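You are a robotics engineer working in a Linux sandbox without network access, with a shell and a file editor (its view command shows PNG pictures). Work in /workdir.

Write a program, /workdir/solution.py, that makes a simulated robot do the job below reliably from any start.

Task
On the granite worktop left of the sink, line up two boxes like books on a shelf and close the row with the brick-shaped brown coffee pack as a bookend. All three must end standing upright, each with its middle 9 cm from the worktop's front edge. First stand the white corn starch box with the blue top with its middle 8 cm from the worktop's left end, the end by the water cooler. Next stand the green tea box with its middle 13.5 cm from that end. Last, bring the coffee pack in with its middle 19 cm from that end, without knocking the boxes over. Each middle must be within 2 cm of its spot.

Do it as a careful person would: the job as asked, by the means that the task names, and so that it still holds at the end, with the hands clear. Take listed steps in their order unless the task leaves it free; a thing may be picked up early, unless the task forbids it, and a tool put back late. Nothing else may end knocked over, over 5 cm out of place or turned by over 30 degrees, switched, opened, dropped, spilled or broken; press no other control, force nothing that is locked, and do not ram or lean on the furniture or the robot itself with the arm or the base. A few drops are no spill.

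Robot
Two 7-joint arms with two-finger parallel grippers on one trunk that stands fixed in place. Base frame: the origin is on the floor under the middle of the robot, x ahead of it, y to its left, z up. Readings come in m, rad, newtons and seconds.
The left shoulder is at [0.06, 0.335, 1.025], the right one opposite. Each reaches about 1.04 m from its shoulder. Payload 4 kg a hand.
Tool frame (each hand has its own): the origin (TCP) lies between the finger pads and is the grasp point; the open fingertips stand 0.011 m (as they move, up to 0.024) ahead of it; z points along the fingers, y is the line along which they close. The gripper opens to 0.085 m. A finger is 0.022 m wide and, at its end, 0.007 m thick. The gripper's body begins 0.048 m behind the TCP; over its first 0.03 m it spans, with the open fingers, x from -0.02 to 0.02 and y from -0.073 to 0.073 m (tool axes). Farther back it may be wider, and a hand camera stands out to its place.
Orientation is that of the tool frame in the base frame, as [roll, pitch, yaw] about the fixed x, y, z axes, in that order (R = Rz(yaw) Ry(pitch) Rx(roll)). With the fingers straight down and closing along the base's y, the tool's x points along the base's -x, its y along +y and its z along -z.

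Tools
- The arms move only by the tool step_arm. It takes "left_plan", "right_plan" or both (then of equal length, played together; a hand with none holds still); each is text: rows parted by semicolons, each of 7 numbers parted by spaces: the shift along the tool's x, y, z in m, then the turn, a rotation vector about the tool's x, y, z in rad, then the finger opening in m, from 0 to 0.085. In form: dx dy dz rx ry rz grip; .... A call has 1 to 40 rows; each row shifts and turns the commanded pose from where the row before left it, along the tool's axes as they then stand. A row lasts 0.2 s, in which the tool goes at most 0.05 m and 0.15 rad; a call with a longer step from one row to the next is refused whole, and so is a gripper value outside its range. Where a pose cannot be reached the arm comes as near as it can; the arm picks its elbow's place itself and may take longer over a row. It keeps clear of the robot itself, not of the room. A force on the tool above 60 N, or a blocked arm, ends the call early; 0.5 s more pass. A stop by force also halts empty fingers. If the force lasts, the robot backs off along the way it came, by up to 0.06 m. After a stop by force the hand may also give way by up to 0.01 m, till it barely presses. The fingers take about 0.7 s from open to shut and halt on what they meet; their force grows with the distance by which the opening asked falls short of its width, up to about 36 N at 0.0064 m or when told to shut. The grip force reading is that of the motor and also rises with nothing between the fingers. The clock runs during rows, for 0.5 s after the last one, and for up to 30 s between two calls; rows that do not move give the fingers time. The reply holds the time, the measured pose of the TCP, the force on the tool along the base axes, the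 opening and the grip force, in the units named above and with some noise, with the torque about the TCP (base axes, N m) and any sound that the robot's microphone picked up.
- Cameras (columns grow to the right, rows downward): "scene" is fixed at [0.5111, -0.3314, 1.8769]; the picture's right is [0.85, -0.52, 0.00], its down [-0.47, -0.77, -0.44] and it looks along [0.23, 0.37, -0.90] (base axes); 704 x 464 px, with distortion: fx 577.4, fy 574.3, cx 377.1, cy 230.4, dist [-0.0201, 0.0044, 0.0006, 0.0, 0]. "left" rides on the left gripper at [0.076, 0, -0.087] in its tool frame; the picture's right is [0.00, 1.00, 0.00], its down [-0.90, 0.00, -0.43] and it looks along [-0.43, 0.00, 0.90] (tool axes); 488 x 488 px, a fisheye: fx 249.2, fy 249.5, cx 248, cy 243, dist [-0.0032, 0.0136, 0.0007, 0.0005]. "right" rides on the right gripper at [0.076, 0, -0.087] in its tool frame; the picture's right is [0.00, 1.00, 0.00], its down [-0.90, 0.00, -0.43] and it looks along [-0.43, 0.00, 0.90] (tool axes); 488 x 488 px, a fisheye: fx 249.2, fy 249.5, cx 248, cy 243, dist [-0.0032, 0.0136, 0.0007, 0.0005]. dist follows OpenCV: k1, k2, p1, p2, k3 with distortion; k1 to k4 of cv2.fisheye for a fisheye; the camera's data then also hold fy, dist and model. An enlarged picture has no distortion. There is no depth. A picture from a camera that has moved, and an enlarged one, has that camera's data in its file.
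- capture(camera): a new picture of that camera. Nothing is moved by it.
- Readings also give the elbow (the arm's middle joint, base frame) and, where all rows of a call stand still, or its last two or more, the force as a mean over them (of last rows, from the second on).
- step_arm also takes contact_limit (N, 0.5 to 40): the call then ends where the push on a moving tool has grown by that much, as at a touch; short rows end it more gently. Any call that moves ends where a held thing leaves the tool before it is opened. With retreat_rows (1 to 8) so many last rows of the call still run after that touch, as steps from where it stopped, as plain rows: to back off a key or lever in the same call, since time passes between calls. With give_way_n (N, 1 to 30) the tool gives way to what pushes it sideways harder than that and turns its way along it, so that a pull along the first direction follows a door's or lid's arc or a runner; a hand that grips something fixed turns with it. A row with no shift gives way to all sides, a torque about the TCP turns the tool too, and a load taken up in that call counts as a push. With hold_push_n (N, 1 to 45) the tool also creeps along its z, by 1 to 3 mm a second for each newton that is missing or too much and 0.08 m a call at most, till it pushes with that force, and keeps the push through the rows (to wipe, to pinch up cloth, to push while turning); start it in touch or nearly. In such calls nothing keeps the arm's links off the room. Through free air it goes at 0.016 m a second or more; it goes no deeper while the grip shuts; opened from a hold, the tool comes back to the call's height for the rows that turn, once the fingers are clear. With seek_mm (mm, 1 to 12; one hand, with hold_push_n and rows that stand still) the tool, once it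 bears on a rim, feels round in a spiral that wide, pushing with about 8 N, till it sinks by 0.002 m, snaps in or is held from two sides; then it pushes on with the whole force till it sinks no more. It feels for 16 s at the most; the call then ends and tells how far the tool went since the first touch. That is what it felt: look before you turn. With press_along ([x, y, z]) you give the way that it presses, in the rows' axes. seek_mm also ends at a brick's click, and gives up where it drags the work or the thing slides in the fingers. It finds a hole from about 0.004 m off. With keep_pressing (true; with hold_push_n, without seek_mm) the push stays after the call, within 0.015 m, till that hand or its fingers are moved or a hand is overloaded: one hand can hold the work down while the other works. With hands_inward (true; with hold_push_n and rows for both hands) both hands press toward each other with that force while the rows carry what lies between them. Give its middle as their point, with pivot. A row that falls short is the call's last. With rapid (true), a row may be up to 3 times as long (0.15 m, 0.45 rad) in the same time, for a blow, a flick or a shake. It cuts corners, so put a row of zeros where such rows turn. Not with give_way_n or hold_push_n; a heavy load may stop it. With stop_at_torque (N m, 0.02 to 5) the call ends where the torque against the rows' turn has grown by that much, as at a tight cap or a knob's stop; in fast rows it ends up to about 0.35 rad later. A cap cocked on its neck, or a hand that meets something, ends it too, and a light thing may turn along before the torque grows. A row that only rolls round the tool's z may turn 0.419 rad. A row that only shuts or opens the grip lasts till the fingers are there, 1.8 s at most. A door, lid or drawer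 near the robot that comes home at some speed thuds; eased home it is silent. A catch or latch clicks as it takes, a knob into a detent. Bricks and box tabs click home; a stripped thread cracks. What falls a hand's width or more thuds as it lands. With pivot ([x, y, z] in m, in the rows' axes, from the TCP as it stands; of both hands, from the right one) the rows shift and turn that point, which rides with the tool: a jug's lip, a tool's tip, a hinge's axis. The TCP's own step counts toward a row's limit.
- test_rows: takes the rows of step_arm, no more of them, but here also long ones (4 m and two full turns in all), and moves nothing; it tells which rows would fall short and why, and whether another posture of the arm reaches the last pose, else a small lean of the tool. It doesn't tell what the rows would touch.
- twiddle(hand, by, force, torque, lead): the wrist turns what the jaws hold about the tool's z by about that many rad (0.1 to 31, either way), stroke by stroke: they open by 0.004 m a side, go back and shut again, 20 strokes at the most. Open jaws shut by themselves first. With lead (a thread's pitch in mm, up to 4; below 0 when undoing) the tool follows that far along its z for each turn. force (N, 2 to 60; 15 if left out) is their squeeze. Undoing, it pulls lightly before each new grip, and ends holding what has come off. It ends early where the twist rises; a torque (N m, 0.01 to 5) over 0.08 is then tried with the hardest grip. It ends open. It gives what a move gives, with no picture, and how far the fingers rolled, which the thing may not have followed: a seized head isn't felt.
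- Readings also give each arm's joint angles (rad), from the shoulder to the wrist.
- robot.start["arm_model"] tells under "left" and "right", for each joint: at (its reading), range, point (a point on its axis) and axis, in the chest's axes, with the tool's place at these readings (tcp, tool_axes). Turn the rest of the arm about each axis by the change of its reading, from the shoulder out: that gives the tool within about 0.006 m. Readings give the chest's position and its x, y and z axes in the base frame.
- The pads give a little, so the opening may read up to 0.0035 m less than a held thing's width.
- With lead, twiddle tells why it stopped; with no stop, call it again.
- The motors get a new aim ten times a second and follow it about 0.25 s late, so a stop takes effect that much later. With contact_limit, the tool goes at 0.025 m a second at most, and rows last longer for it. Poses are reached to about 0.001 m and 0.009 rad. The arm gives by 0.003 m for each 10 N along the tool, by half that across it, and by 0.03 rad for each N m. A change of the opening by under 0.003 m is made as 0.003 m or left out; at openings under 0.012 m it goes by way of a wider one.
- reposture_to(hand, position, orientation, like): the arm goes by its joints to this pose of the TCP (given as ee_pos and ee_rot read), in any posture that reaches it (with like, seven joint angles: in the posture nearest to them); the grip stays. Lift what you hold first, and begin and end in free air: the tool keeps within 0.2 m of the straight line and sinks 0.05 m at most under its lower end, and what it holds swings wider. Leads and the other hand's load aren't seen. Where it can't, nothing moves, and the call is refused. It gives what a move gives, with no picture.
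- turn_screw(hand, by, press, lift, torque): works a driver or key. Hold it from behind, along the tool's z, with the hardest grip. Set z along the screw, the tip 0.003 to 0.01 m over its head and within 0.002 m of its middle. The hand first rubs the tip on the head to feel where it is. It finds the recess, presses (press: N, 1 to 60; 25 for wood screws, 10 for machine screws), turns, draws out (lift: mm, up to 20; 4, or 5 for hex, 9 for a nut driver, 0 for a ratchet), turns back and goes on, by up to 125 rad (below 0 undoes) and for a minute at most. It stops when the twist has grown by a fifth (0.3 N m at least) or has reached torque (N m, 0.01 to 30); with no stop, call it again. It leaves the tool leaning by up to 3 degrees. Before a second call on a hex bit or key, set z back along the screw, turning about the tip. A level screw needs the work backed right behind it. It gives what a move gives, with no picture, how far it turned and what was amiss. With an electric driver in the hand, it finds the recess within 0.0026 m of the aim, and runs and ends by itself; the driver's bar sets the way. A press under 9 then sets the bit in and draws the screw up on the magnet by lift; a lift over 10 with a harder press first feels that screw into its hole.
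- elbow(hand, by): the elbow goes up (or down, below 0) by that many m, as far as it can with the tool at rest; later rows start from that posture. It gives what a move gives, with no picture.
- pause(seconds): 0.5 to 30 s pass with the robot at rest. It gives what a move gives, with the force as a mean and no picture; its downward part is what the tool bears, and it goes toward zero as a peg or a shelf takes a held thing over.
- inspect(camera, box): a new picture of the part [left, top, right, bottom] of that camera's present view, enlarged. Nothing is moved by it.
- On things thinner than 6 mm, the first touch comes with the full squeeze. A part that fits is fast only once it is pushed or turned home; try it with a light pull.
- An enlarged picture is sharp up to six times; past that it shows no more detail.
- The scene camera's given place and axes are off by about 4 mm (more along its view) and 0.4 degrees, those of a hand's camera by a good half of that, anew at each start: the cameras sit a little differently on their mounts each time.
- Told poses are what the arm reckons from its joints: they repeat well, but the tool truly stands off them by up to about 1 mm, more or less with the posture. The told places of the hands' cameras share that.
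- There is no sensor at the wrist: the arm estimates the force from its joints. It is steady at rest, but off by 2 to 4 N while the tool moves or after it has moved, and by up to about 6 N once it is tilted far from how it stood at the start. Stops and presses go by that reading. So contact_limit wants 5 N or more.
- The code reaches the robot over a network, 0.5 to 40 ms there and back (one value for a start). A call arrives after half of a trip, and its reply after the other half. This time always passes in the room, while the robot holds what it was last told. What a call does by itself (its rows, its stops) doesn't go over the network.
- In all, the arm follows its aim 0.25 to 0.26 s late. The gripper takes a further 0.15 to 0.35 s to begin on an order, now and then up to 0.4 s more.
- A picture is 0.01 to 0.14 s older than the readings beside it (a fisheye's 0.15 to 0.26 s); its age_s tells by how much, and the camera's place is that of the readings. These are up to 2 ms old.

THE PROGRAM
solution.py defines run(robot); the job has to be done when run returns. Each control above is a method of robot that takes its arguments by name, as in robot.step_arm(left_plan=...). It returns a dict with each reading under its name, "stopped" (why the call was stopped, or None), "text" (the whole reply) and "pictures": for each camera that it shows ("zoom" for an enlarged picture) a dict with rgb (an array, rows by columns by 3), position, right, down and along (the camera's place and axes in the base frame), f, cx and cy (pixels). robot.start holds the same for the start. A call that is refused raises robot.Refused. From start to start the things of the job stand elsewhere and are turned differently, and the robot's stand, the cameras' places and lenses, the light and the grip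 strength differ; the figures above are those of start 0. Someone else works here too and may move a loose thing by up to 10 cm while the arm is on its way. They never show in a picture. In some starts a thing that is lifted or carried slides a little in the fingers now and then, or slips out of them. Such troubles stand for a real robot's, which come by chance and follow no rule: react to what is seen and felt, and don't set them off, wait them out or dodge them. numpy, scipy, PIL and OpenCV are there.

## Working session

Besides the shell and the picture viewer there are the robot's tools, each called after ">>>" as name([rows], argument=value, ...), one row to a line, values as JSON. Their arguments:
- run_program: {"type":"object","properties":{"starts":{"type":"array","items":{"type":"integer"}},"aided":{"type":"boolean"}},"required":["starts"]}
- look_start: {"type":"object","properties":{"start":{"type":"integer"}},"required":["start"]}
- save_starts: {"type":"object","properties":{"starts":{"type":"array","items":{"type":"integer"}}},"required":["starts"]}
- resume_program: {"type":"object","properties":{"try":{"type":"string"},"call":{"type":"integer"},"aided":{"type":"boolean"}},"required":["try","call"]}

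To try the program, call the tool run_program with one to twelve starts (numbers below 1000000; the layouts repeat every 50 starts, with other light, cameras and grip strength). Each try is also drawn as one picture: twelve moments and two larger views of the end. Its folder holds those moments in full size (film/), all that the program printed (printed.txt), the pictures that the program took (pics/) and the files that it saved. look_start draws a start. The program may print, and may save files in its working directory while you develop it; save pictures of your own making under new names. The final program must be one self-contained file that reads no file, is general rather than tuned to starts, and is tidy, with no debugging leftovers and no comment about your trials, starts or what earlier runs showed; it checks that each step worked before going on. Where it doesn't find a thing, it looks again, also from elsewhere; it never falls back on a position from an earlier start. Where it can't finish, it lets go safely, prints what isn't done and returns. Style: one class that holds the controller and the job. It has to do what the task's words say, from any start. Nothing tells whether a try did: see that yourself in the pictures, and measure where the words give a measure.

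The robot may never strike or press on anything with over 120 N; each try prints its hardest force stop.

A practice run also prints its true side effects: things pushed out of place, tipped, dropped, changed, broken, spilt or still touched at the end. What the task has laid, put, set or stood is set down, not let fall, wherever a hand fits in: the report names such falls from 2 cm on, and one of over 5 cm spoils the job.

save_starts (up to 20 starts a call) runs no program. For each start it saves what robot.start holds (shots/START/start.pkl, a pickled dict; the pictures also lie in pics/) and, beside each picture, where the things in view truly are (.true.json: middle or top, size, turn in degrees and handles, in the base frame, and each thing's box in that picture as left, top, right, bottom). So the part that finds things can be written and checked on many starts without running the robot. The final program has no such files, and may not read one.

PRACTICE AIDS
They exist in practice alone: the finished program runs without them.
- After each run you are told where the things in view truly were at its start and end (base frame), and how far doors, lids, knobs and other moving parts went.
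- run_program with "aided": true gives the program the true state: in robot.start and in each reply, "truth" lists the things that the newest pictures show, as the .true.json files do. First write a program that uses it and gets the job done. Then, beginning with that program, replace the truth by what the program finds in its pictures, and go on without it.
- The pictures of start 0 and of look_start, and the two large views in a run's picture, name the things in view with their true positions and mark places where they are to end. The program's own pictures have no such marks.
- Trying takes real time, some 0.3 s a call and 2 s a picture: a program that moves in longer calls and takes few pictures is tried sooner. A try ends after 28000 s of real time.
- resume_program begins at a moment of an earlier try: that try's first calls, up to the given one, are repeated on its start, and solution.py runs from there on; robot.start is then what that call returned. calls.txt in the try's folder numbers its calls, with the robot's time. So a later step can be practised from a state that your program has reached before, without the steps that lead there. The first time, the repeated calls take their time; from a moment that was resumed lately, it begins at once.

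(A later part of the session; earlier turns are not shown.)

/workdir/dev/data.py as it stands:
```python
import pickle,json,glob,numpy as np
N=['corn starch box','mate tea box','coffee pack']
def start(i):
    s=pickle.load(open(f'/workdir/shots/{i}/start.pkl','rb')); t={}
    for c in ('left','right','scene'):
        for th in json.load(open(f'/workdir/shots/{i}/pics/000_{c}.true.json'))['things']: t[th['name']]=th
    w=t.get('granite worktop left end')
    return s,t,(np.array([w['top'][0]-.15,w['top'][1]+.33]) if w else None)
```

```bash
cd /workdir/dev && wc -l clean.py tail.py && sed -n 1,400p clean.py
```

```text
  714 clean.py
   68 tail.py
  782 total
"""Line up the corn starch box, the tea box and the coffee pack at the worktop's left end.

A "place" is (x, y, yaw) of an upright pack or of the worktop's front left corner, and a "pose" is
the TCP's position with the tool's axes, all in the base frame. Lengths are in m, forces in N.
"""
from itertools import product
from types import SimpleNamespace

import cv2
import numpy as np
from scipy import ndimage, stats
from scipy.spatial.transform import Rotation

STARCH, TEA, COFFEE = ROW = ("corn starch box", "tea box", "coffee pack")
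DEPTH = 0.09                                        # of the row, from the front edge
ALONG = {STARCH: 0.08, TEA: 0.135, COFFEE: 0.19}    # of each pack, from the left end
SIZE = {STARCH: (0.090, 0.040, 0.140), TEA: (0.075, 0.050, 0.120), COFFEE: (0.085, 0.048, 0.135)}
TINT = {STARCH: (-0.65, 0.44), TEA: (-0.31, -0.60), COFFEE: (0.19, -0.50)}  # top against granite
SQUEEZE = {STARCH: 0.0025, TEA: 0.0025, COFFEE: 0.0045}     # by which the jaws first close under the width

TOP = 0.90              # height of the worktop
TRAVEL = TOP + 0.22     # with the TCP this high, the whole hand passes over the packs
FINGER_GAP = 0.020      # room that a finger needs between two packs
OPEN = 0.085
TOUCH = 6.0             # push that ends a guarded move
FIRM = 7.0              # least grip force to lift with
SHOULDER = {"left": (0.06, 0.335, 1.025), "right": (0.06, -0.335, 1.025)}
WRIST_TO_TCP = 0.3095
REACH = 0.715           # from the shoulder to the wrist
REST = {"left": (0.58, 0.39, 1.13), "right": (0.58, -0.39, 1.13)}
REST_JOINTS = (0, 0.27, 0, 1.37, 0, 1.05, 0)
PAD_OUTLINE = (((-0.007, 0.0425, 0.011), (0.007, 0.0425, 0.011)),
               ((0.0104, 0.0440, 0.0104), (0.0104, 0.0480, 0.0104)),
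               ((0.011, 0.049, 0.002), (0.011, 0.049, 0.008)),
               ((-0.011, 0.0425, 0.002), (-0.011, 0.0425, 0.008)))


class BookRow:
    """Finds the worktop and the packs, plans one move at a time, makes it and checks it."""

    def __init__(self, robot):
        self.robot = robot
        self.reading = dict(robot.start)
        self.opening = {hand: OPEN for hand in REST}
        self.mount = {}         # correction of each hand camera's place, in tool axes
        self.granite = {}       # the worktop's colour in each camera, which tells its colour cast
        self.corner = None
        self.places = {}        # of the packs, as a hand camera last saw them
        self.active = "left"    # the hand that last went over the worktop
        self.viewed = None      # (hand, pack) of the view that the hand still stands at
        self.barred = set()     # (hand, pitch) that the arm can't do for the present move
        self.grips = {name: self.list_grips(name) for name in ROW}

    # ---------------------------------------------------------------- the job

    def run(self):
        try:
            self.get_ready()
            self.find_worktop()
            self.line_up()
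        except (RuntimeError, self.robot.Refused) as trouble:
            print(f"Stopped: {trouble}")
            self.withdraw()
        undone = self.waiting()
        print(f"Not done: {', '.join(undone)}." if undone else "All three stand on their spots.")

    def line_up(self):
        for _ in range(40):
            self.locate_missing()
            waiting = self.waiting()
            if not waiting:
                if self.row_holds():
                    return
                continue
            move = self.next_move(waiting[0])
            if self.viewed == (move.hand, move.name):
                self.shift(move)
            self.view_pack(move.hand, move.name)
        raise RuntimeError("too many attempts")

    def waiting(self):
        return [name for name in ROW if not self.in_place(name)]

    def in_place(self, name):
        """The starch box has to be the most exact until the tea box is lined up with it."""
        if name not in self.places:
            return False
        error = self.places[name] - self.spot(DEPTH, ALONG[name])
        slack = 0.008 if name == STARCH and not self.in_place(TEA) else 0.015
        return np.hypot(*error[:2]) < slack and abs(error[2]) < np.radians(12)

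    def goal(self, name):
        """Where to set a pack down. The tea box leaves room for a finger beside the starch box."""
        if name != TEA:
            return self.spot(DEPTH, ALONG[name])
        depth, along = self.measure(self.places[STARCH])
        along += (SIZE[STARCH][1] + SIZE[TEA][1]) / 2 + FINGER_GAP
        return self.spot(np.clip(depth, DEPTH - 0.003, DEPTH), np.clip(along, ALONG[TEA], ALONG[TEA] + 0.010))

    def row_holds(self):
        """Check the finished row from close by, then once more with the hands at rest."""
        spot = self.spot(DEPTH, ALONG[TEA])
        seen = self.view(self.active, spot)
        self.places = {name: self.places[name] for name in seen}
        for hand in REST:
            self.rest(hand)
        self.forget_moved()
        return not self.waiting()

    def withdraw(self):
        """Set down whatever is held, let go and clear the worktop."""
        for hand in REST:
            try:
                if self.holds(hand):
                    self.lower(hand, TOP + 0.08)
                    self.set_jaws(hand, self.reading[f"{hand}_grip_width"] + 0.008)
                self.rest(hand)
            except (RuntimeError, self.robot.Refused) as trouble:
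                print(f"The {hand} hand stays where it is: {trouble}")

    # ---------------------------------------------------------------- moving one pack

    def shift(self, move):
        hand, name, grip = move.hand, move.name, move.grip
        if not self.in_reach(hand, move.poses):
            self.barred.add((hand, grip.pitch))
            self.rest(hand)
            return
        self.barred.clear()
        if self.close_in(move) and self.take(hand, name):
            self.carry(move)
        self.rise(hand)

    def close_in(self, move):
        """Lower the open fingers round the pack, as long as everything stands as planned for."""
        hand, name, grip = move.hand, move.name, move.grip
        position, axes = self.grip_pose(name, grip, self.places[name])
        self.travel(hand, (np.r_[position[:2], TRAVEL], axes), move.pick_opening)
        above = np.r_[position[:2], TOP + SIZE[name][2] + 0.03]
        for target, step in ((above, 0.005), (position, 0.002)):
            if not self.move(hand, [(target, axes)], step, contact_limit=TOUCH):
                return False
            if not self.still_there(hand, name):
                return False
            self.forget_moved()
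            if len(self.places) < len(ROW):
                return False
        return True

    def still_there(self, hand, name):
        place = self.places[name]
        seen = self.fit_top(self.picture(hand), name, place, leeway=2)
        return seen is not None and all(np.abs((seen - place)[:2] @ self.turn(place[2])) < (0.012, 0.006))

    def take(self, hand, name):
        """Grip no harder than needed: the cartons crush well below the jaws' full force."""
        width = SIZE[name][1]
        for more in (0, 0.001, 0.002):
            self.set_jaws(hand, width - SQUEEZE[name] - more)
            if self.reading[f"{hand}_grasp_force"] > FIRM:
                return True
            self.set_jaws(hand, width + 0.005)
        return False

    def carry(self, move):
        """Take the held pack along its route, set it down and open the fingers."""
        hand, name, grip = move.hand, move.name, move.grip
        level = self.pose(hand)[0][2]
        way = [self.grip_pose(name, grip, place, move.lift) for place in move.route]
        arrived = self.move(hand, way[:1], 0.004) and self.holds(hand)
        arrived = arrived and self.move(hand, way[1:], 0.004 if move.closing else 0.010, turn=0.05)
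        if self.holds(hand):
            self.lower(hand, level - 0.0015)
        self.set_jaws(hand, move.release_opening)
        position, axes = self.pose(hand)
        yaw = np.arctan2(axes[0, 1], -axes[1, 1])
        middle = position[:2] + self.turn(yaw)[:, 0] * (SIZE[name][0] / 2 - grip.inset)
        self.places[name] = np.r_[middle, yaw]

    def lower(self, hand, level):
        """Go down gently to this height, or until a second touch confirms the first."""
        for _ in range(2):
            position, axes = self.pose(hand)
            if self.move(hand, [(np.r_[position[:2], level], axes)], 0.001, contact_limit=TOUCH):
                return
            if self.pose(hand)[0][2] < level + 0.004:
                return

    # ---------------------------------------------------------------- planning

    def next_move(self, name):
        """The move to the goal, or a move that first makes that one possible or much safer."""
        goal = self.goal(name)
        best = self.plan(name, goal, self.places, np.inf)
        limit = best.cost if best else np.inf
        if limit > 2.5:
            stations = np.r_[0.22, 0.23, np.arange(0.24, 0.59, 0.02)]
            for other, along in product(ROW[ROW.index(name):], stations):
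                aside = self.spot(DEPTH, along)
                first = self.plan(other, aside, self.places, limit - 0.5)
                if first is None:
                    continue
                second = self.plan(name, goal, {**self.places, other: aside}, limit - 0.5 - first.cost)
                if second:
                    best, limit = first, first.cost + second.cost + 0.5
        if best is None:
            raise RuntimeError(f"there is no safe way to move the {name}")
        return best

    def plan(self, name, goal, places, limit):
        """The least risky grip and route to the goal with a cost under the limit, or None."""
        best = None
        others = {other: place for other, place in places.items() if other != name}
        for way in self.list_routes(name, goal, places):
            for grip in self.grips[name]:
                cost = way.cost + grip.weakness * (1 + way.length / 0.1)
                if cost >= limit:
                    break
                move = self.rate(name, grip, way, others)
                if move and cost + move.cost < limit:
                    best, limit = move, cost + move.cost
                    best.cost = limit
        return best

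    def list_routes(self, name, goal, places):
        """Routes just above the worktop along its front, and one high over the other packs.

        The coffee pack's way into the row runs on until it has slid the tea box onto its spot.
        """
        start = places[name]
        closing = name == COFFEE and np.allclose(goal, self.goal(COFFEE))
        length, width, height = SIZE[name]
        body = np.array([[[-length / 2, -width / 2, 0], [length / 2, width / 2, height]]])
        low = 0.005 if closing else 0.012
        for lane, lift, cost in ((DEPTH, low, 0), (0.065, low, 0.3), (0.04, low, 0.6), (DEPTH, 0.16, 8)):
            route = [start, self.spot(lane, self.measure(start)[1]), self.spot(lane, self.measure(goal)[1]), goal]
            if closing:
                if (lane, lift) != (DEPTH, low):
                    return
                route[2] = self.spot(DEPTH, ALONG[TEA] + (SIZE[TEA][1] + width) / 2)
            steps = np.vstack([np.linspace(a, b, 2 + int(np.abs(b - a).max() / 0.015))
                               for a, b in zip(route, route[1:])])
            lifts = np.r_[0, np.full(len(steps) - 2, lift), 0]
            positions, axes = np.c_[steps[:, :2], TOP + lifts], self.spin(steps[:, 2])
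            for other in ROW:
                if other != name and not (closing and other == TEA):
                    gaps = self.gaps(body, positions, axes, other, places[other])
                    if gaps.min() < gaps[0] - 0.001:
                        cost += self.tightness(gaps.min())
            length_of_way = np.linalg.norm(np.diff(steps[:, :2], axis=0), axis=1).sum()
            yield SimpleNamespace(route=route, steps=steps, lifts=lifts, lift=lift, closing=closing,
                                  length=length_of_way, cost=cost)

    def rate(self, name, grip, way, others):
        """Choose hand and openings for a grip and route; the cost tells how tight it gets."""
        width = SIZE[name][1]
        positions, axes = self.grip_pose(name, grip, way.steps, way.lifts)
        high = np.c_[positions[:, :2], np.maximum(positions[:, 2], TRAVEL)]
        strain = {hand: self.strain(hand, np.vstack([positions, high]), np.vstack([axes, axes]))
                  for hand in REST if (hand, grip.pitch) not in self.barred}
        hand = min(strain, key=strain.get, default=None)
        if hand is None or not np.isfinite(strain[hand]):
            return None

        def room(spare, part):
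            boxes = self.hand_boxes(width + spare)
            return min(self.gaps(boxes, positions[part], axes[part], *other).min() for other in others.items())

        cost = strain[hand] + self.tightness(room(0, slice(None))) / 2
        if not np.isfinite(cost):
            return None
        pick_room, pick = max((min(spare / 2, room(spare, slice(0, 1))), spare)
                              for spare in (0.024, 0.016, 0.011, 0.008, 0.005))
        release_room, release = max((min(spare / 2, room(spare, slice(-1, None))), spare)
                                    for spare in (0.016, 0.010, 0.005))
        cost += 2 * self.tightness(pick_room) + self.tightness(release_room) / 2
        corners = [self.grip_pose(name, grip, place, way.lift) for place in way.route]
        poses = [(high[0], axes[0]), (positions[0], axes[0]), *corners,
                 (positions[-1], axes[-1]), (high[-1], axes[-1])]
        return SimpleNamespace(name=name, hand=hand, grip=grip, route=way.route, lift=way.lift,
                               closing=way.closing, poses=poses, cost=cost,
                               pick_opening=width + pick, release_opening=width + release)

    def strain(self, hand, positions, axes):
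        """The cost of an arm stretched, folded or across the body, and a little for changing hands."""
        wrists = positions - WRIST_TO_TCP * axes[:, :, 2] - SHOULDER[hand]
        spans = np.linalg.norm(wrists, axis=1)
        across = (-np.sign(SHOULDER[hand][1]) * wrists[:, 1]).max()
        if spans.max() > REACH:
            return np.inf
        return (10 * max(0, spans.max() - 0.67) + 2 * max(0, 0.46 - spans.min())
                + 4 * max(0, across - 0.36) + 0.15 * (hand != self.active))

    @staticmethod
    def tightness(gap):
        return np.inf if gap < 0.0015 else (max(0, 0.008 - gap) / 0.006) ** 2

    def list_grips(self, name):
        """Grips on the two big faces near the top front edge, the firmest first."""
        grips = []
        width, height = SIZE[name][1:]
        pad = self.grid(np.linspace(-0.011, 0.011, 12), self.fingertip(width) - np.linspace(0, 0.038, 20))
        for pitch, inset, drop in product((50, 60, 70, 80, 90), np.arange(-0.006, 0.025, 0.003),
                                          (0.001, 0.008, 0.014, 0.020, 0.028)):
            grip = SimpleNamespace(pitch=pitch, inset=inset, drop=drop)
            position, axes = self.grip_pose(name, grip, np.zeros(3))
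            palm = self.hand_boxes(width)[-2:]
            if self.gaps(palm, position[None], axes[None], name, np.zeros(3))[0] < 0.003:
                continue
            x, _, z = (position + pad.reshape(-1, 2) @ axes[:, ::2].T).T
            covered = np.mean((x > 0.002 - SIZE[name][0] / 2) & (z < TOP + height - 0.002))
            grip.weakness = 1.15 - covered - 2 * inset - 2 * drop + 0.002 * abs(pitch - 60)
            if covered > 0.2:
                grips.append(grip)
        return sorted(grips, key=lambda grip: grip.weakness)

    def grip_pose(self, name, grip, place, lift=0.0):
        length, _, height = SIZE[name]
        spin = self.spin(place[..., 2])
        position = place * [1, 1, 0] + (grip.inset - length / 2) * spin[..., 0]
        position[..., 2] = TOP + height - grip.drop + lift
        return position, spin @ self.pitched(grip.pitch)

    @staticmethod
    def fingertip(opening):
        """How far the fingertips stand ahead of the TCP."""
        return np.sqrt(0.0575 ** 2 - (opening / 2 - 0.0057) ** 2) - 0.033

    def hand_boxes(self, opening):
        """The hand as boxes (low and high corner) in tool axes; the last two are palm and wrist."""
        y, tip = opening / 2, self.fingertip(opening)
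        finger = np.array([[(-0.011, y, tip - 0.038), (0.011, y + 0.009, tip)],
                           [(-0.007, y, tip - 0.038), (0.007, y + 0.014, tip - 0.012)],
                           [(-0.0135, y, -0.09), (0.0135, y + 0.033, tip - 0.035)]])
        body = [[(-0.0195, -y - 0.014, -0.09), (0.0195, y + 0.014, -0.030)],
                [(-0.053, -0.05, -0.30), (0.09, 0.05, -0.075)]]
        return np.vstack([finger, np.sort(finger * [1, -1, 1], axis=1), body])

    def gaps(self, boxes, positions, axes, name, place):
        """For each pose, the least gap between boxes that ride on it and a standing pack."""
        size, frame = np.array(SIZE[name]), self.spin(place[2])
        offsets = (positions - [place[0], place[1], TOP + size[2] / 2]) @ frame
        moving = axes.transpose(0, 2, 1) @ frame
        fixed = np.broadcast_to(np.eye(3), moving.shape)
        crossed = np.cross(moving[:, :, None], fixed[:, None]).reshape(-1, 9, 3) + 1e-9
        normals = np.concatenate([moving, fixed, crossed], 1).transpose(0, 2, 1)
        normals = normals / np.linalg.norm(normals, axis=1, keepdims=True)
        along = moving @ normals
        apart = np.abs(boxes.mean(1) @ along + offsets[:, None] @ normals)
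        spans = (boxes[:, 1] - boxes[:, 0]) @ np.abs(along) + size[None] @ np.abs(normals)
        return (apart - spans / 2).max(2).min(1)

    # ---------------------------------------------------------------- looking

    def get_ready(self):
        for hand in REST:
            self.reposture(hand)
            self.set_jaws(hand, OPEN)
            self.mount[hand] = np.zeros(3)
            self.mount[hand] = self.mount_error(self.picture(hand), *self.pose(hand))

    def find_worktop(self):
        """Find the front left corner roughly, then measure it from right above."""
        for camera in ("scene", "left", "right"):
            rough = self.seek_corner(self.picture(camera))
            if rough is None:
                continue
            for offset in ((-0.01, -0.06), (-0.03, -0.12), (0.02, -0.02)):
                position = np.r_[rough[:2] + self.turn(rough[2]) @ offset, TRAVEL]
                self.travel("left", (position, self.spin(rough[2]) @ self.pitched(25)), OPEN)
                self.corner = self.fit_corner(self.picture("left"), rough)
                if self.corner is not None:
                    return
            self.rest("left")
        raise RuntimeError("the worktop's left end is not to be seen")

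    def locate_missing(self):
        for name in reversed(ROW):
            if name not in self.places:
                self.locate(name)

    def locate(self, name):
        """Look where the scene camera shows the pack, failing that all along the worktop."""
        for hint in self.hints(name):
            if hint is not None and name in self.view("left" if hint[1] > -0.05 else "right", hint):
                return
        raise RuntimeError(f"the {name} is not to be seen standing on the worktop")

    def hints(self, name):
        yield self.find_packs(self.picture("scene")).get(name)
        for hand in REST:
            self.rest(hand)
        yield self.find_packs(self.picture("scene")).get(name)
        for depth, along in product((0.09, 0.22), (0.12, 0.26, 0.40, 0.54)):
            yield self.spot(depth, along)

    def view_pack(self, hand, name):
        """Look at a pack from straight in front, following it if it stands elsewhere."""
        for _ in range(3):
            expected = self.places.get(name)
```

```bash
cd /workdir/dev && sed -n 400,800p clean.py; cat tail.py; cat tp.py; cat ed.py
```

```text
            expected = self.places.get(name)
            if expected is None or name not in self.view(hand, expected):
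                break
            if np.hypot(*(self.places[name] - expected)[:2]) < 0.03:
                self.viewed = (hand, name)
                return
        self.places.pop(name, None)

    def view(self, hand, place):
        """Point a hand camera at a place; note and return the packs that it sees well."""
        axes = self.spin(self.corner[2]) @ self.pitched(55)
        position = np.r_[place[:2] - 0.085 * self.turn(self.corner[2])[:, 0], TRAVEL + 0.01]
        while np.linalg.norm(position - WRIST_TO_TCP * axes[:, 2] - SHOULDER[hand]) > REACH - 0.015:
            position[:2] += 0.01 * (SHOULDER[hand] - position)[:2]
        self.travel(hand, (position, axes), OPEN)
        picture = self.picture(hand)
        seen = {name: found for name, found in self.find_packs(picture).items()
                if np.hypot(*(found - picture["position"])[:2]) < 0.26}
        self.places.update(seen)
        return list(seen)

    def forget_moved(self):
        """Drop the place of any pack that the scene camera now shows somewhere else."""
        for name, seen in self.find_packs(self.picture("scene")).items():
            if name in self.places and np.hypot(*(seen - self.places[name])[:2]) > 0.025:
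                del self.places[name]

    def picture(self, camera):
        picture = dict(self.call("capture", camera=camera)["pictures"][camera], camera=camera)
        picture["rgb"] = picture["rgb"].astype(np.float32)
        if camera in self.mount:
            picture["position"] = picture["position"] + self.pose(camera)[1] @ self.mount[camera]
        return picture

    # ---------------------------------------------------------------- reading pictures

    @staticmethod
    def sample(picture, points):
        """The colours at a 2-D array of points in the base frame, and which of them are in view."""
        rays = points - picture["position"]
        x, y, z = (rays @ picture[axis] for axis in ("right", "down", "along"))
        k = picture.get("dist", np.zeros(5))
        if picture.get("model") == "fisheye":
            radius = np.maximum(np.hypot(x, y), 1e-9)
            angle = np.arctan2(radius, z)
            gain = angle * np.polyval([k[3], k[2], k[1], k[0], 1], angle ** 2) / radius
            a, b, ahead = x * gain, y * gain, angle < 1.05
        else:
            a, b, ahead = x / np.maximum(z, 0.02), y / np.maximum(z, 0.02), z > 0.02
            square = a * a + b * b
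            gain = np.polyval([k[4], k[1], k[0], 1], square)
            a, b = (a * gain + 2 * k[2] * a * b + k[3] * (square + 2 * a * a),
                    b * gain + 2 * k[3] * a * b + k[2] * (square + 2 * b * b))
        u = (picture["cx"] + picture["f"] * a).astype(np.float32)
        v = (picture["cy"] + picture.get("fy", picture["f"]) * b).astype(np.float32)
        rows, columns = picture["rgb"].shape[:2]
        seen = ahead & (u > 0) & (u < columns - 1) & (v > 0) & (v < rows - 1)
        return cv2.remap(picture["rgb"], u, v, cv2.INTER_LINEAR, borderMode=cv2.BORDER_REPLICATE), seen

    def sample_level(self, picture, xy, z):
        return self.sample(picture, np.dstack([xy, np.full(xy.shape[:2], z)]))

    def mount_error(self, picture, tcp, axes):
        """How far a hand camera sits off its told place, from the outline of the open finger pads."""
        eye = (picture["position"] - tcp) @ axes
        points, normals = [], []
        for side in ((1, 1, 1), (1, -1, 1)):
            for a, b in np.multiply(PAD_OUTLINE, side):
                normal = np.cross(b - a, a - eye)
                normal *= np.sign(normal @ (a - np.multiply((0, 0.046, 0), side))) / np.linalg.norm(normal)
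                points.extend(np.linspace(a, b, 6))
                normals.extend([normal] * 6)
        error = np.zeros(3)
        for step, span in ((0.0008, 0.0008), (0.0002, 0.0005)):
            tries = error + step * (np.indices((15, 15, 15)).reshape(3, -1).T - 7)
            outside, inside = (
                self.sample(picture, tcp + (points + np.multiply(normals, out) - tries[:, None]) @ axes.T)[0]
                for out in (span, -span))
            contrast = np.log((outside.mean(-1) + 20) / (inside.mean(-1) + 20)).mean(1)
            error = tries[contrast.argmax()]
        return error

    def seek_corner(self, picture):
        """The rough place of the corner where the speckled granite ends to the front and left."""
        step = 0.003
        xy = self.grid(np.arange(0.35, 1.15, step), np.arange(-0.35, 0.65, step))
        rgb, seen = self.sample_level(picture, xy, TOP)
        grey = ndimage.gaussian_filter(np.log(rgb.mean(-1) + 4), 0.7)
        bends = [np.abs(2 * grey - np.roll(grey, (i, j), (0, 1)) - np.roll(grey, (-i, -j), (0, 1)))
                 for i, j in ((3, 0), (0, 3), (2, 2), (2, -2))]
        speckle = np.min([cv2.medianBlur(np.clip(500 * bend, 0, 255).astype(np.uint8), 7) for bend in bends], 0)
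        vote = (seen * np.clip((speckle / 500 - 0.075) / 0.03, -1, 1)).astype(np.float32)

        def pattern(x, y):
            front = (np.abs(x) < 0.05) & (y < 0) & (y > -0.28)
            end = (np.abs(y) < 0.05) & (x > 0) & (x < 0.12)
            return (np.sign(x) * front / front.sum() - np.sign(y) * end / end.sum()) / 2

        return self.match(vote, xy, pattern, 100, np.arange(-12, 13, 3), 0.45)

    def fit_corner(self, picture, place):
        """Refine the corner's place on the front edge and the left end; None if they don't show."""
        for _ in range(2):
            corner, (back, left) = place[:2], self.turn(place[2]).T
            front = [(along + 0.03, self.edge_offset(picture, corner - along * left, -left, -back))
                     for along in np.arange(0.015, 0.30, 0.04)]
            front = np.array([pair for pair in front if pair[1] is not None])
            end = [self.edge_offset(picture, corner + depth * back, back, left) for depth in (0.012, 0.035, 0.06)]
            end = [offset for offset in end if offset is not None]
            if len(front) < 3 or not end:
                return None
            slope, offset = stats.theilslopes(front[:, 1], front[:, 0], method="joint")[:2]
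            place = np.r_[corner - offset * back + np.median(end) * left, place[2] - slope]
        return place

    def edge_offset(self, picture, start, along, outward):
        """How far outward of a 6 cm stretch of line the granite's speckle ends, or None."""
        out = np.arange(-0.03, 0.03, 0.0005)
        xy = start + self.grid(out, np.arange(0, 0.06, 0.001)) @ [outward, along]
        rgb, seen = self.sample_level(picture, xy, TOP)
        grey = np.log(rgb.mean(-1) + 4)
        rough = np.abs(ndimage.gaussian_filter1d(grey, 1.5) - ndimage.gaussian_filter1d(grey, 8)).mean(1)
        inside, outside = np.median(rough[:40]), np.median(rough[-40:])
        if not seen[20:-20].all() or inside < 2 * outside:
            return None
        return out[np.cumsum(np.minimum(rough, inside) - (inside + outside) / 2).argmax()]

    def find_packs(self, picture):
        """The places of all the upright packs that show in a picture with much worktop in it."""
        patch = self.grid(np.arange(0.01, 0.3, 0.004), -np.arange(0.01, 0.6, 0.004))
        rgb, seen = self.sample_level(picture, self.corner[:2] + patch @ self.turn(self.corner[2]).T, TOP)
        if not seen.any():
            return {}
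        self.granite[picture["camera"]] = np.median(rgb[seen], 0)
        found = {name: self.find_top(picture, name) for name in ROW}
        return {name: place for name, place in found.items() if place is not None}

    def find_top(self, picture, name):
        """The place of an upright pack, by the colour, size and height of its top; or None."""
        length, width, height = SIZE[name]
        xy = self.corner[:2] + self.grid(np.arange(-0.1, 0.48, 0.002), np.arange(-0.85, 0.1, 0.002))
        rgb, seen = self.sample_level(picture, xy, TOP + height)
        like = self.likeness(picture, name, cv2.GaussianBlur(rgb, (0, 0), 0.7)) * seen

        def pattern(x, y):
            out = np.maximum(np.abs(x) - length / 2, np.abs(y) - width / 2)
            rim, surround = (out < 0) & (out > -0.01), (out > 0) & (out < 0.01)
            return rim / rim.sum() - surround / surround.sum()

        rough = self.match(like, xy, pattern, 32, np.arange(-90, 90, 7.5), 0.3)
        return None if rough is None else self.fit_top(picture, name, rough)

    def fit_top(self, picture, name, place, leeway=1):
        """Fit the outline of a pack's top near a given place; None if it doesn't show there."""
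        half = np.array(SIZE[name][:2]) / 2
        stations = [((0, side), (s, side)) for side in (-1, 1) for s in (-0.72, -0.36, 0, 0.36, 0.72)]
        stations += [((side, 0), (side, s)) for side in (-1, 1) for s in (-0.55, 0, 0.55)]
        normal, point = np.array(stations).transpose(1, 0, 2)
        point = point * half
        design = np.c_[normal, point[:, 0] * normal[:, 1] - point[:, 1] * normal[:, 0], (point * normal).sum(1)]
        out = np.arange(-0.012, 0.012, 0.00025)
        strip = self.grid(out, np.linspace(-0.006, 0.006, 9))
        strips = np.vstack([p + strip @ [n, n[::-1]] for p, n in zip(point, normal)])
        scale = 1.0
        for _ in range(3):
            xy = place[:2] + scale * strips @ self.turn(place[2]).T
            rgb, seen = self.sample_level(picture, xy, TOP + SIZE[name][2])
            profile = (self.likeness(picture, name, rgb) * seen).mean(1).reshape(len(point), -1)
            fall = -12.5 * ndimage.gaussian_filter1d(profile, 5, order=1, mode="nearest")
            beyond = np.cumsum(profile[:, ::-1], 1)[:, ::-1] / 48
            edge = (fall - beyond).argmax(1)
            sharp = (fall[range(len(point)), edge] > 0.3) & (seen.reshape(len(point), -1).mean(1) > 0.75)
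            if sharp.sum() < 8:
                return None
            weight = sharp * 1.0
            for _ in range(8):
                fit = np.linalg.lstsq(np.vstack([design * weight[:, None], [0, 0, 0, 0.005]]),
                                      np.r_[out[edge] * weight, 0.005 * (1 - scale)], rcond=None)[0]
                miss = np.abs(design @ fit - out[edge])
                weight = sharp / np.hypot(1, miss / 0.001)
            place = place + np.r_[scale * self.turn(place[2]) @ fit[:2], fit[2]]
            scale *= 1 + fit[3]
        good = sharp & (miss < 0.002 * leeway)
        sides = np.add.reduceat(good.astype(int), (0, 5, 10, 13))
        if sides.sum() < 10 or sides[:2].min() < 2 or abs(scale - 1) > 0.12 * leeway:
            return None
        return place

    def likeness(self, picture, name, rgb):
        """From 0 to 1, how well colours match a pack's top."""
        log = np.log((rgb + 4) / (self.granite[picture["camera"]] + 4))
        distance = np.linalg.norm(log[..., ::2] - log[..., 1:2] - TINT[name], axis=-1)
        return np.clip(1.3 - distance / 0.36, 0, 1).astype(np.float32)

    def match(self, image, xy, pattern, radius, degrees, least):
        """The place at which a pattern fits a map of the points xy best, if it fits well enough."""
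        best = None
        offsets = self.grid(*[np.arange(-radius, radius + 1) * (xy[1, 0, 0] - xy[0, 0, 0])] * 2)
        for yaw in np.radians(degrees):
            kernel = pattern(*np.moveaxis(offsets @ self.turn(yaw), -1, 0)).astype(np.float32)
            score = cv2.filter2D(image, -1, kernel, borderType=cv2.BORDER_CONSTANT)
            if score.max() > least:
                least, best = score.max(), np.r_[xy.reshape(-1, 2)[score.argmax()], yaw]
        return best

    # ---------------------------------------------------------------- driving the arms

    def call(self, control, **arguments):
        reply = getattr(self.robot, control)(**arguments)
        self.reading.update(reply)
        return reply

    def pose(self, hand):
        axes = Rotation.from_euler("xyz", self.reading[f"{hand}_ee_rot"]).as_matrix()
        return np.array(self.reading[f"{hand}_ee_pos"]), axes

    def holds(self, hand):
        return self.reading[f"{hand}_grasp_force"] > FIRM / 3

    def rows(self, hand, poses, step, turn):
        """Rows that lead from the present pose in straight lines through the given ones."""
        rows = []
        for (here, axes), (there, new_axes) in zip([self.pose(hand), *poses], poses):
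            rotation = Rotation.from_matrix(axes.T @ new_axes).as_rotvec()
            count = int(max(np.linalg.norm(there - here) / step, np.linalg.norm(rotation) / turn)) + 1
            for done in np.arange(count) / count:
                shift = (there - here) @ axes @ Rotation.from_rotvec(rotation * done).as_matrix()
                rows.append([*shift / count, *rotation / count, self.opening[hand]])
        return rows

    def still_row(self, hand):
        return [0, 0, 0, 0, 0, 0, self.opening[hand]]

    @staticmethod
    def as_plan(hand, rows):
        return {f"{hand}_plan": "; ".join(" ".join(f"{value:.6f}" for value in row) for row in rows)}

    def in_reach(self, hand, poses):
        reply = self.robot.test_rows(**self.as_plan(hand, self.rows(hand, poses, 1.0, 3.0)))
        return "fall short" not in reply["text"]

    def move(self, hand, poses, step, turn=0.14, **guards):
        """Go through the poses by so much a row; tell whether the hand got there unstopped."""
        self.viewed = None
        rows = self.rows(hand, poses, step, turn) + 2 * [self.still_row(hand)]    # let the arm settle
        for first in range(0, len(rows), 40):
            if self.call("step_arm", **self.as_plan(hand, rows[first:first + 40]), **guards)["stopped"]:
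                return False
        return np.linalg.norm(self.pose(hand)[0] - poses[-1][0]) < 0.005

    def set_jaws(self, hand, opening):
        self.opening[hand] = min(opening, OPEN)
        self.call("step_arm", **self.as_plan(hand, [self.still_row(hand)]))

    def rise(self, hand):
        position, axes = self.pose(hand)
        if position[2] < TRAVEL - 0.01:
            self.move(hand, [(np.r_[position[:2], TRAVEL], axes)], 0.008)
        if self.pose(hand)[0][2] < TRAVEL - 0.02:
            raise RuntimeError(f"the {hand} hand can't rise clear of the packs")

    def travel(self, hand, pose, opening):
        """Take an empty hand to a pose above the packs, with the other one out of its way."""
        self.rest("left" if hand == "right" else "right")
        self.rise(hand)
        if not self.in_reach(hand, [pose]):
            self.rest(hand)
        self.active, self.opening[hand] = hand, opening
        return self.move(hand, [pose], 0.03)

    def rest(self, hand):
        """Park a hand in front of its shoulder, with the arm in a posture far from its limits."""
        if np.linalg.norm(self.pose(hand)[0] - REST[hand]) > 0.01:
            self.rise(hand)
            self.opening[hand] = OPEN
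            self.move(hand, [(np.array(REST[hand]), self.pitched(25))], 0.04)
            if np.abs(np.subtract(self.reading[f"{hand}_joint angles"], REST_JOINTS)).max() > 0.6:
                self.reposture(hand)

    def reposture(self, hand):
        orientation = Rotation.from_matrix(self.pitched(25)).as_euler("xyz").tolist()
        self.call("reposture_to", hand=hand, position=list(REST[hand]), orientation=orientation,
                  like=list(REST_JOINTS))

    # ---------------------------------------------------------------- geometry

    def spot(self, depth, along):
        """The place so far from the worktop's front edge and left end, square to them."""
        return self.corner + np.r_[self.turn(self.corner[2]) @ (depth, -along), 0]

    def measure(self, place):
        """A place's distances from the worktop's front edge and left end."""
        return (place - self.corner)[:2] @ self.turn(self.corner[2]) * (1, -1)

    @staticmethod
    def pitched(degrees):
        """Tool axes with the fingers tilted forward from straight down and the camera on top."""
        sin, cos = np.sin(np.radians(degrees)), np.cos(np.radians(degrees))
        return np.array([[cos, 0, sin], [0, -1, 0], [sin, 0, -cos]])

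    @staticmethod
    def spin(yaw):
        return Rotation.from_rotvec(np.multiply.outer(yaw, (0, 0, 1.0))).as_matrix()

    @staticmethod
    def turn(yaw):
        return np.array([[np.cos(yaw), -np.sin(yaw)], [np.sin(yaw), np.cos(yaw)]])

    @staticmethod
    def grid(first, second):
        return np.stack(np.meshgrid(first, second, indexing="ij"), -1)


def run(robot):
    BookRow(robot).run()


import pickle, time, traceback
TN = dict(zip(("corn starch box", "mate tea box", "coffee pack"), ROW))
class Dbg(BookRow):
    def __init__(s, robot):
        super().__init__(robot); s.truth = {}; s.log = []; s.ev = open("events.txt", "w"); s.tag = ""; s.n = 0; s.held = None; s.brief = []
        s.note(robot.start)
    def say(s, *a, brief=False):
        line = "%6.1f #%d " % (s.reading["time"], s.n) + " ".join(str(x) for x in a)
        s.ev.write(line + "\n"); s.ev.flush()
        if brief: print(line)
    def note(s, rep):
        for t in rep.get("truth") or []:
            if "centre" not in t or "yaw" not in t or "tilt" not in t: continue
            n = TN.get(t["name"], t["name"]); o = s.truth.get(n)
            if o and (np.abs(np.subtract(o["centre"], t["centre"])).max() > 0.0025 or abs(o["yaw"] - t["yaw"]) > 2 or abs(o["tilt"] - t["tilt"]) > 1):
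                s.say("TRUTH", n, o["centre"], o["yaw"], "->", t["centre"], t["yaw"], t["tilt"], brief=n != s.held and np.abs(np.subtract(o["centre"], t["centre"])).max() > 0.015)
            s.truth[n] = t
    def call(s, control, **kw):
        rep = super().call(control, **kw); s.n += 1; s.note(rep)
        if control == "capture":
            s.log.append(dict(tag=s.tag, cam=kw["camera"], pic=rep["pictures"][kw["camera"]], truth=dict(s.truth), n=s.n, mount=dict(s.mount), granite=dict(s.granite), corner=s.corner,
                              places=dict(s.places), pose={h: s.pose(h) for h in REST}))
        elif control != "test_rows":
            h = kw.get("hand") or ("left" if "left_plan" in kw else "right")
            s.say(control[:4], h[0], np.round(rep[h + "_ee_pos"], 4), "j", rep[h + "_joint angles"], "el", np.round(rep[h + "_elbow"], 2), "F", rep[h + "_force"], "w", rep[h + "_grip_width"], rep[h + "_grasp_force"])
            if rep["stopped"]: s.say("STOP", s.tag, rep["stopped"][:80], rep[h + "_force"], rep[h + "_grip_width"], rep[h + "_grasp_force"], brief=s.tag != "lower")
            if "sound" in rep["text"] or "thud" in rep["text"]: s.say("SOUND", rep["text"][-200:], brief=True)
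        return rep
    def err(s, n, p):
        if p is None: return None
        t = s.truth.get(n)
        return np.round(p, 3) if t is None else "%+.1f %+.1f %+.1fdeg" % (*(1e3 * (p[:2] - t["centre"][:2])), np.degrees(p[2]) - t["yaw"])
    def view(s, hand, place):
        s.tag = "view"; r = super().view(hand, place); s.say("VIEW", hand, [(n[:6], s.err(n, s.places[n])) for n in r]); return r
    def still_there(s, hand, name):
        s.tag = "near " + name; r = super().still_there(hand, name)
        s.say("NEAR", name, r, brief=not r); return r
    def forget_moved(s):
        s.tag = "scene"; b = set(s.places); super().forget_moved()
        if b != set(s.places): s.say("FORGOT", b - set(s.places), brief=True)
    def in_reach(s, hand, poses):
        r = super().in_reach(hand, poses)
        if not r: s.say("OUT OF REACH", hand, len(poses), s.robot.test_rows(**s.as_plan(hand, s.rows(hand, poses, 1.0, 3.0)))["text"][22:100], brief=len(poses) > 1)
        return r
    def shift(s, m):
        s.say("SHIFT %s %s p%d in%.0f dr%.0f lane%.3f lift%.3f ->%.3f +%.0f/+%.0f cost %.2f" % (m.name[:6], m.hand, m.grip.pitch, m.grip.inset * 1e3, m.grip.drop * 1e3, s.measure(m.route[1])[0], m.lift, s.measure(m.route[-1])[1], (m.pick_opening - SIZE[m.name][1]) * 1e3, (m.release_opening - SIZE[m.name][1]) * 1e3, m.cost))
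        s.brief.append(m.name[0:3] + m.hand[0].upper())
        super().shift(m)
    def take(s, hand, name):
        r = super().take(hand, name); s.say("TAKE", name, r, s.reading[hand + "_grip_width"], s.reading[hand + "_grasp_force"], "asked %.4f" % s.opening[hand], brief=not r)
        s.brief[-1] += "%.0f" % s.reading[hand + "_grasp_force"]; s.held = name; return r
    def lower(s, hand, level):
        if s.truth: s.tag = "held"; s.picture(hand); s.say("HELD", s.truth[s.held], s.pose(hand)[0])
        s.tag = "lower"; super().lower(hand, level); s.tag = "after"
    def find_worktop(s):
        s.tag = "corner"; super().find_worktop(); s.say("CORNER", np.round(s.corner, 4), {h: np.round(m * 1e3, 1) for h, m in s.mount.items()})


def run(robot):
    d = Dbg(robot)
    try:
        d.run()
    except Exception:
        traceback.print_exc()
    print(" ".join(d.brief), "t=%.0f" % d.reading["time"])
    pickle.dump(d.log, open("log.pkl", "wb"))
import sys,time; sys.path.insert(0,'/workdir/dev')
from data import *
from clean import *
class R: start={}
def desc(b,m):
    return '%s %s p%d in%.0f dr%.0f w%.2f lane%.3f lift%.3f ->%.3f open+%.0f/+%.0f cost %.2f'%(m.name[:6],m.hand,m.grip.pitch,m.grip.inset*1e3,m.grip.drop*1e3,m.grip.weakness,b.measure(m.route[1])[0],m.lift,b.measure(m.route[-1])[1],(m.pick_opening-SIZE[m.name][1])*1e3,(m.release_opening-SIZE[m.name][1])*1e3,m.cost)
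def sim(b,verbose=True):
    out=[]
    for k in range(8):
        w=b.waiting()
        if not w: return out,True
        t0=time.time()
        try: m=b.next_move(w[0])
        except RuntimeError as e: out.append(str(e)); return out,False
        out.append(desc(b,m)+' %.1fs'%(time.time()-t0))
        b.places[m.name]=m.route[-1]; b.active=m.hand
    return out,False
if __name__=='__main__':
  for i in map(int,sys.argv[1:]):
    s,t,c=start(i)
    if c is None: continue
    b=BookRow(R); b.corner=np.r_[c+[-.003,.003],0]
    b.places={a:np.r_[t[n]['centre'][:2],0] for a,n in zip(ROW,N)}
    print(i,c.round(2)); print('   '+'\n   '.join(sim(b)[0]))
class Ed:
    def __init__(s,f='/workdir/dev/clean.py'): s.f=f; s.s=open(f).read()
    def rep(s,a,b):
        assert s.s.count(a)==1,(a,s.s.count(a)); s.s=s.s.replace(a,b)
    def between(s,a,b,new):
        assert s.s.count(a)==1,(a,s.s.count(a)); i=s.s.index(a); j=s.s.index(b,i+1); s.s=s.s[:i]+new+s.s[j:]
    def save(s): open(s.f,'w').write(s.s)
```

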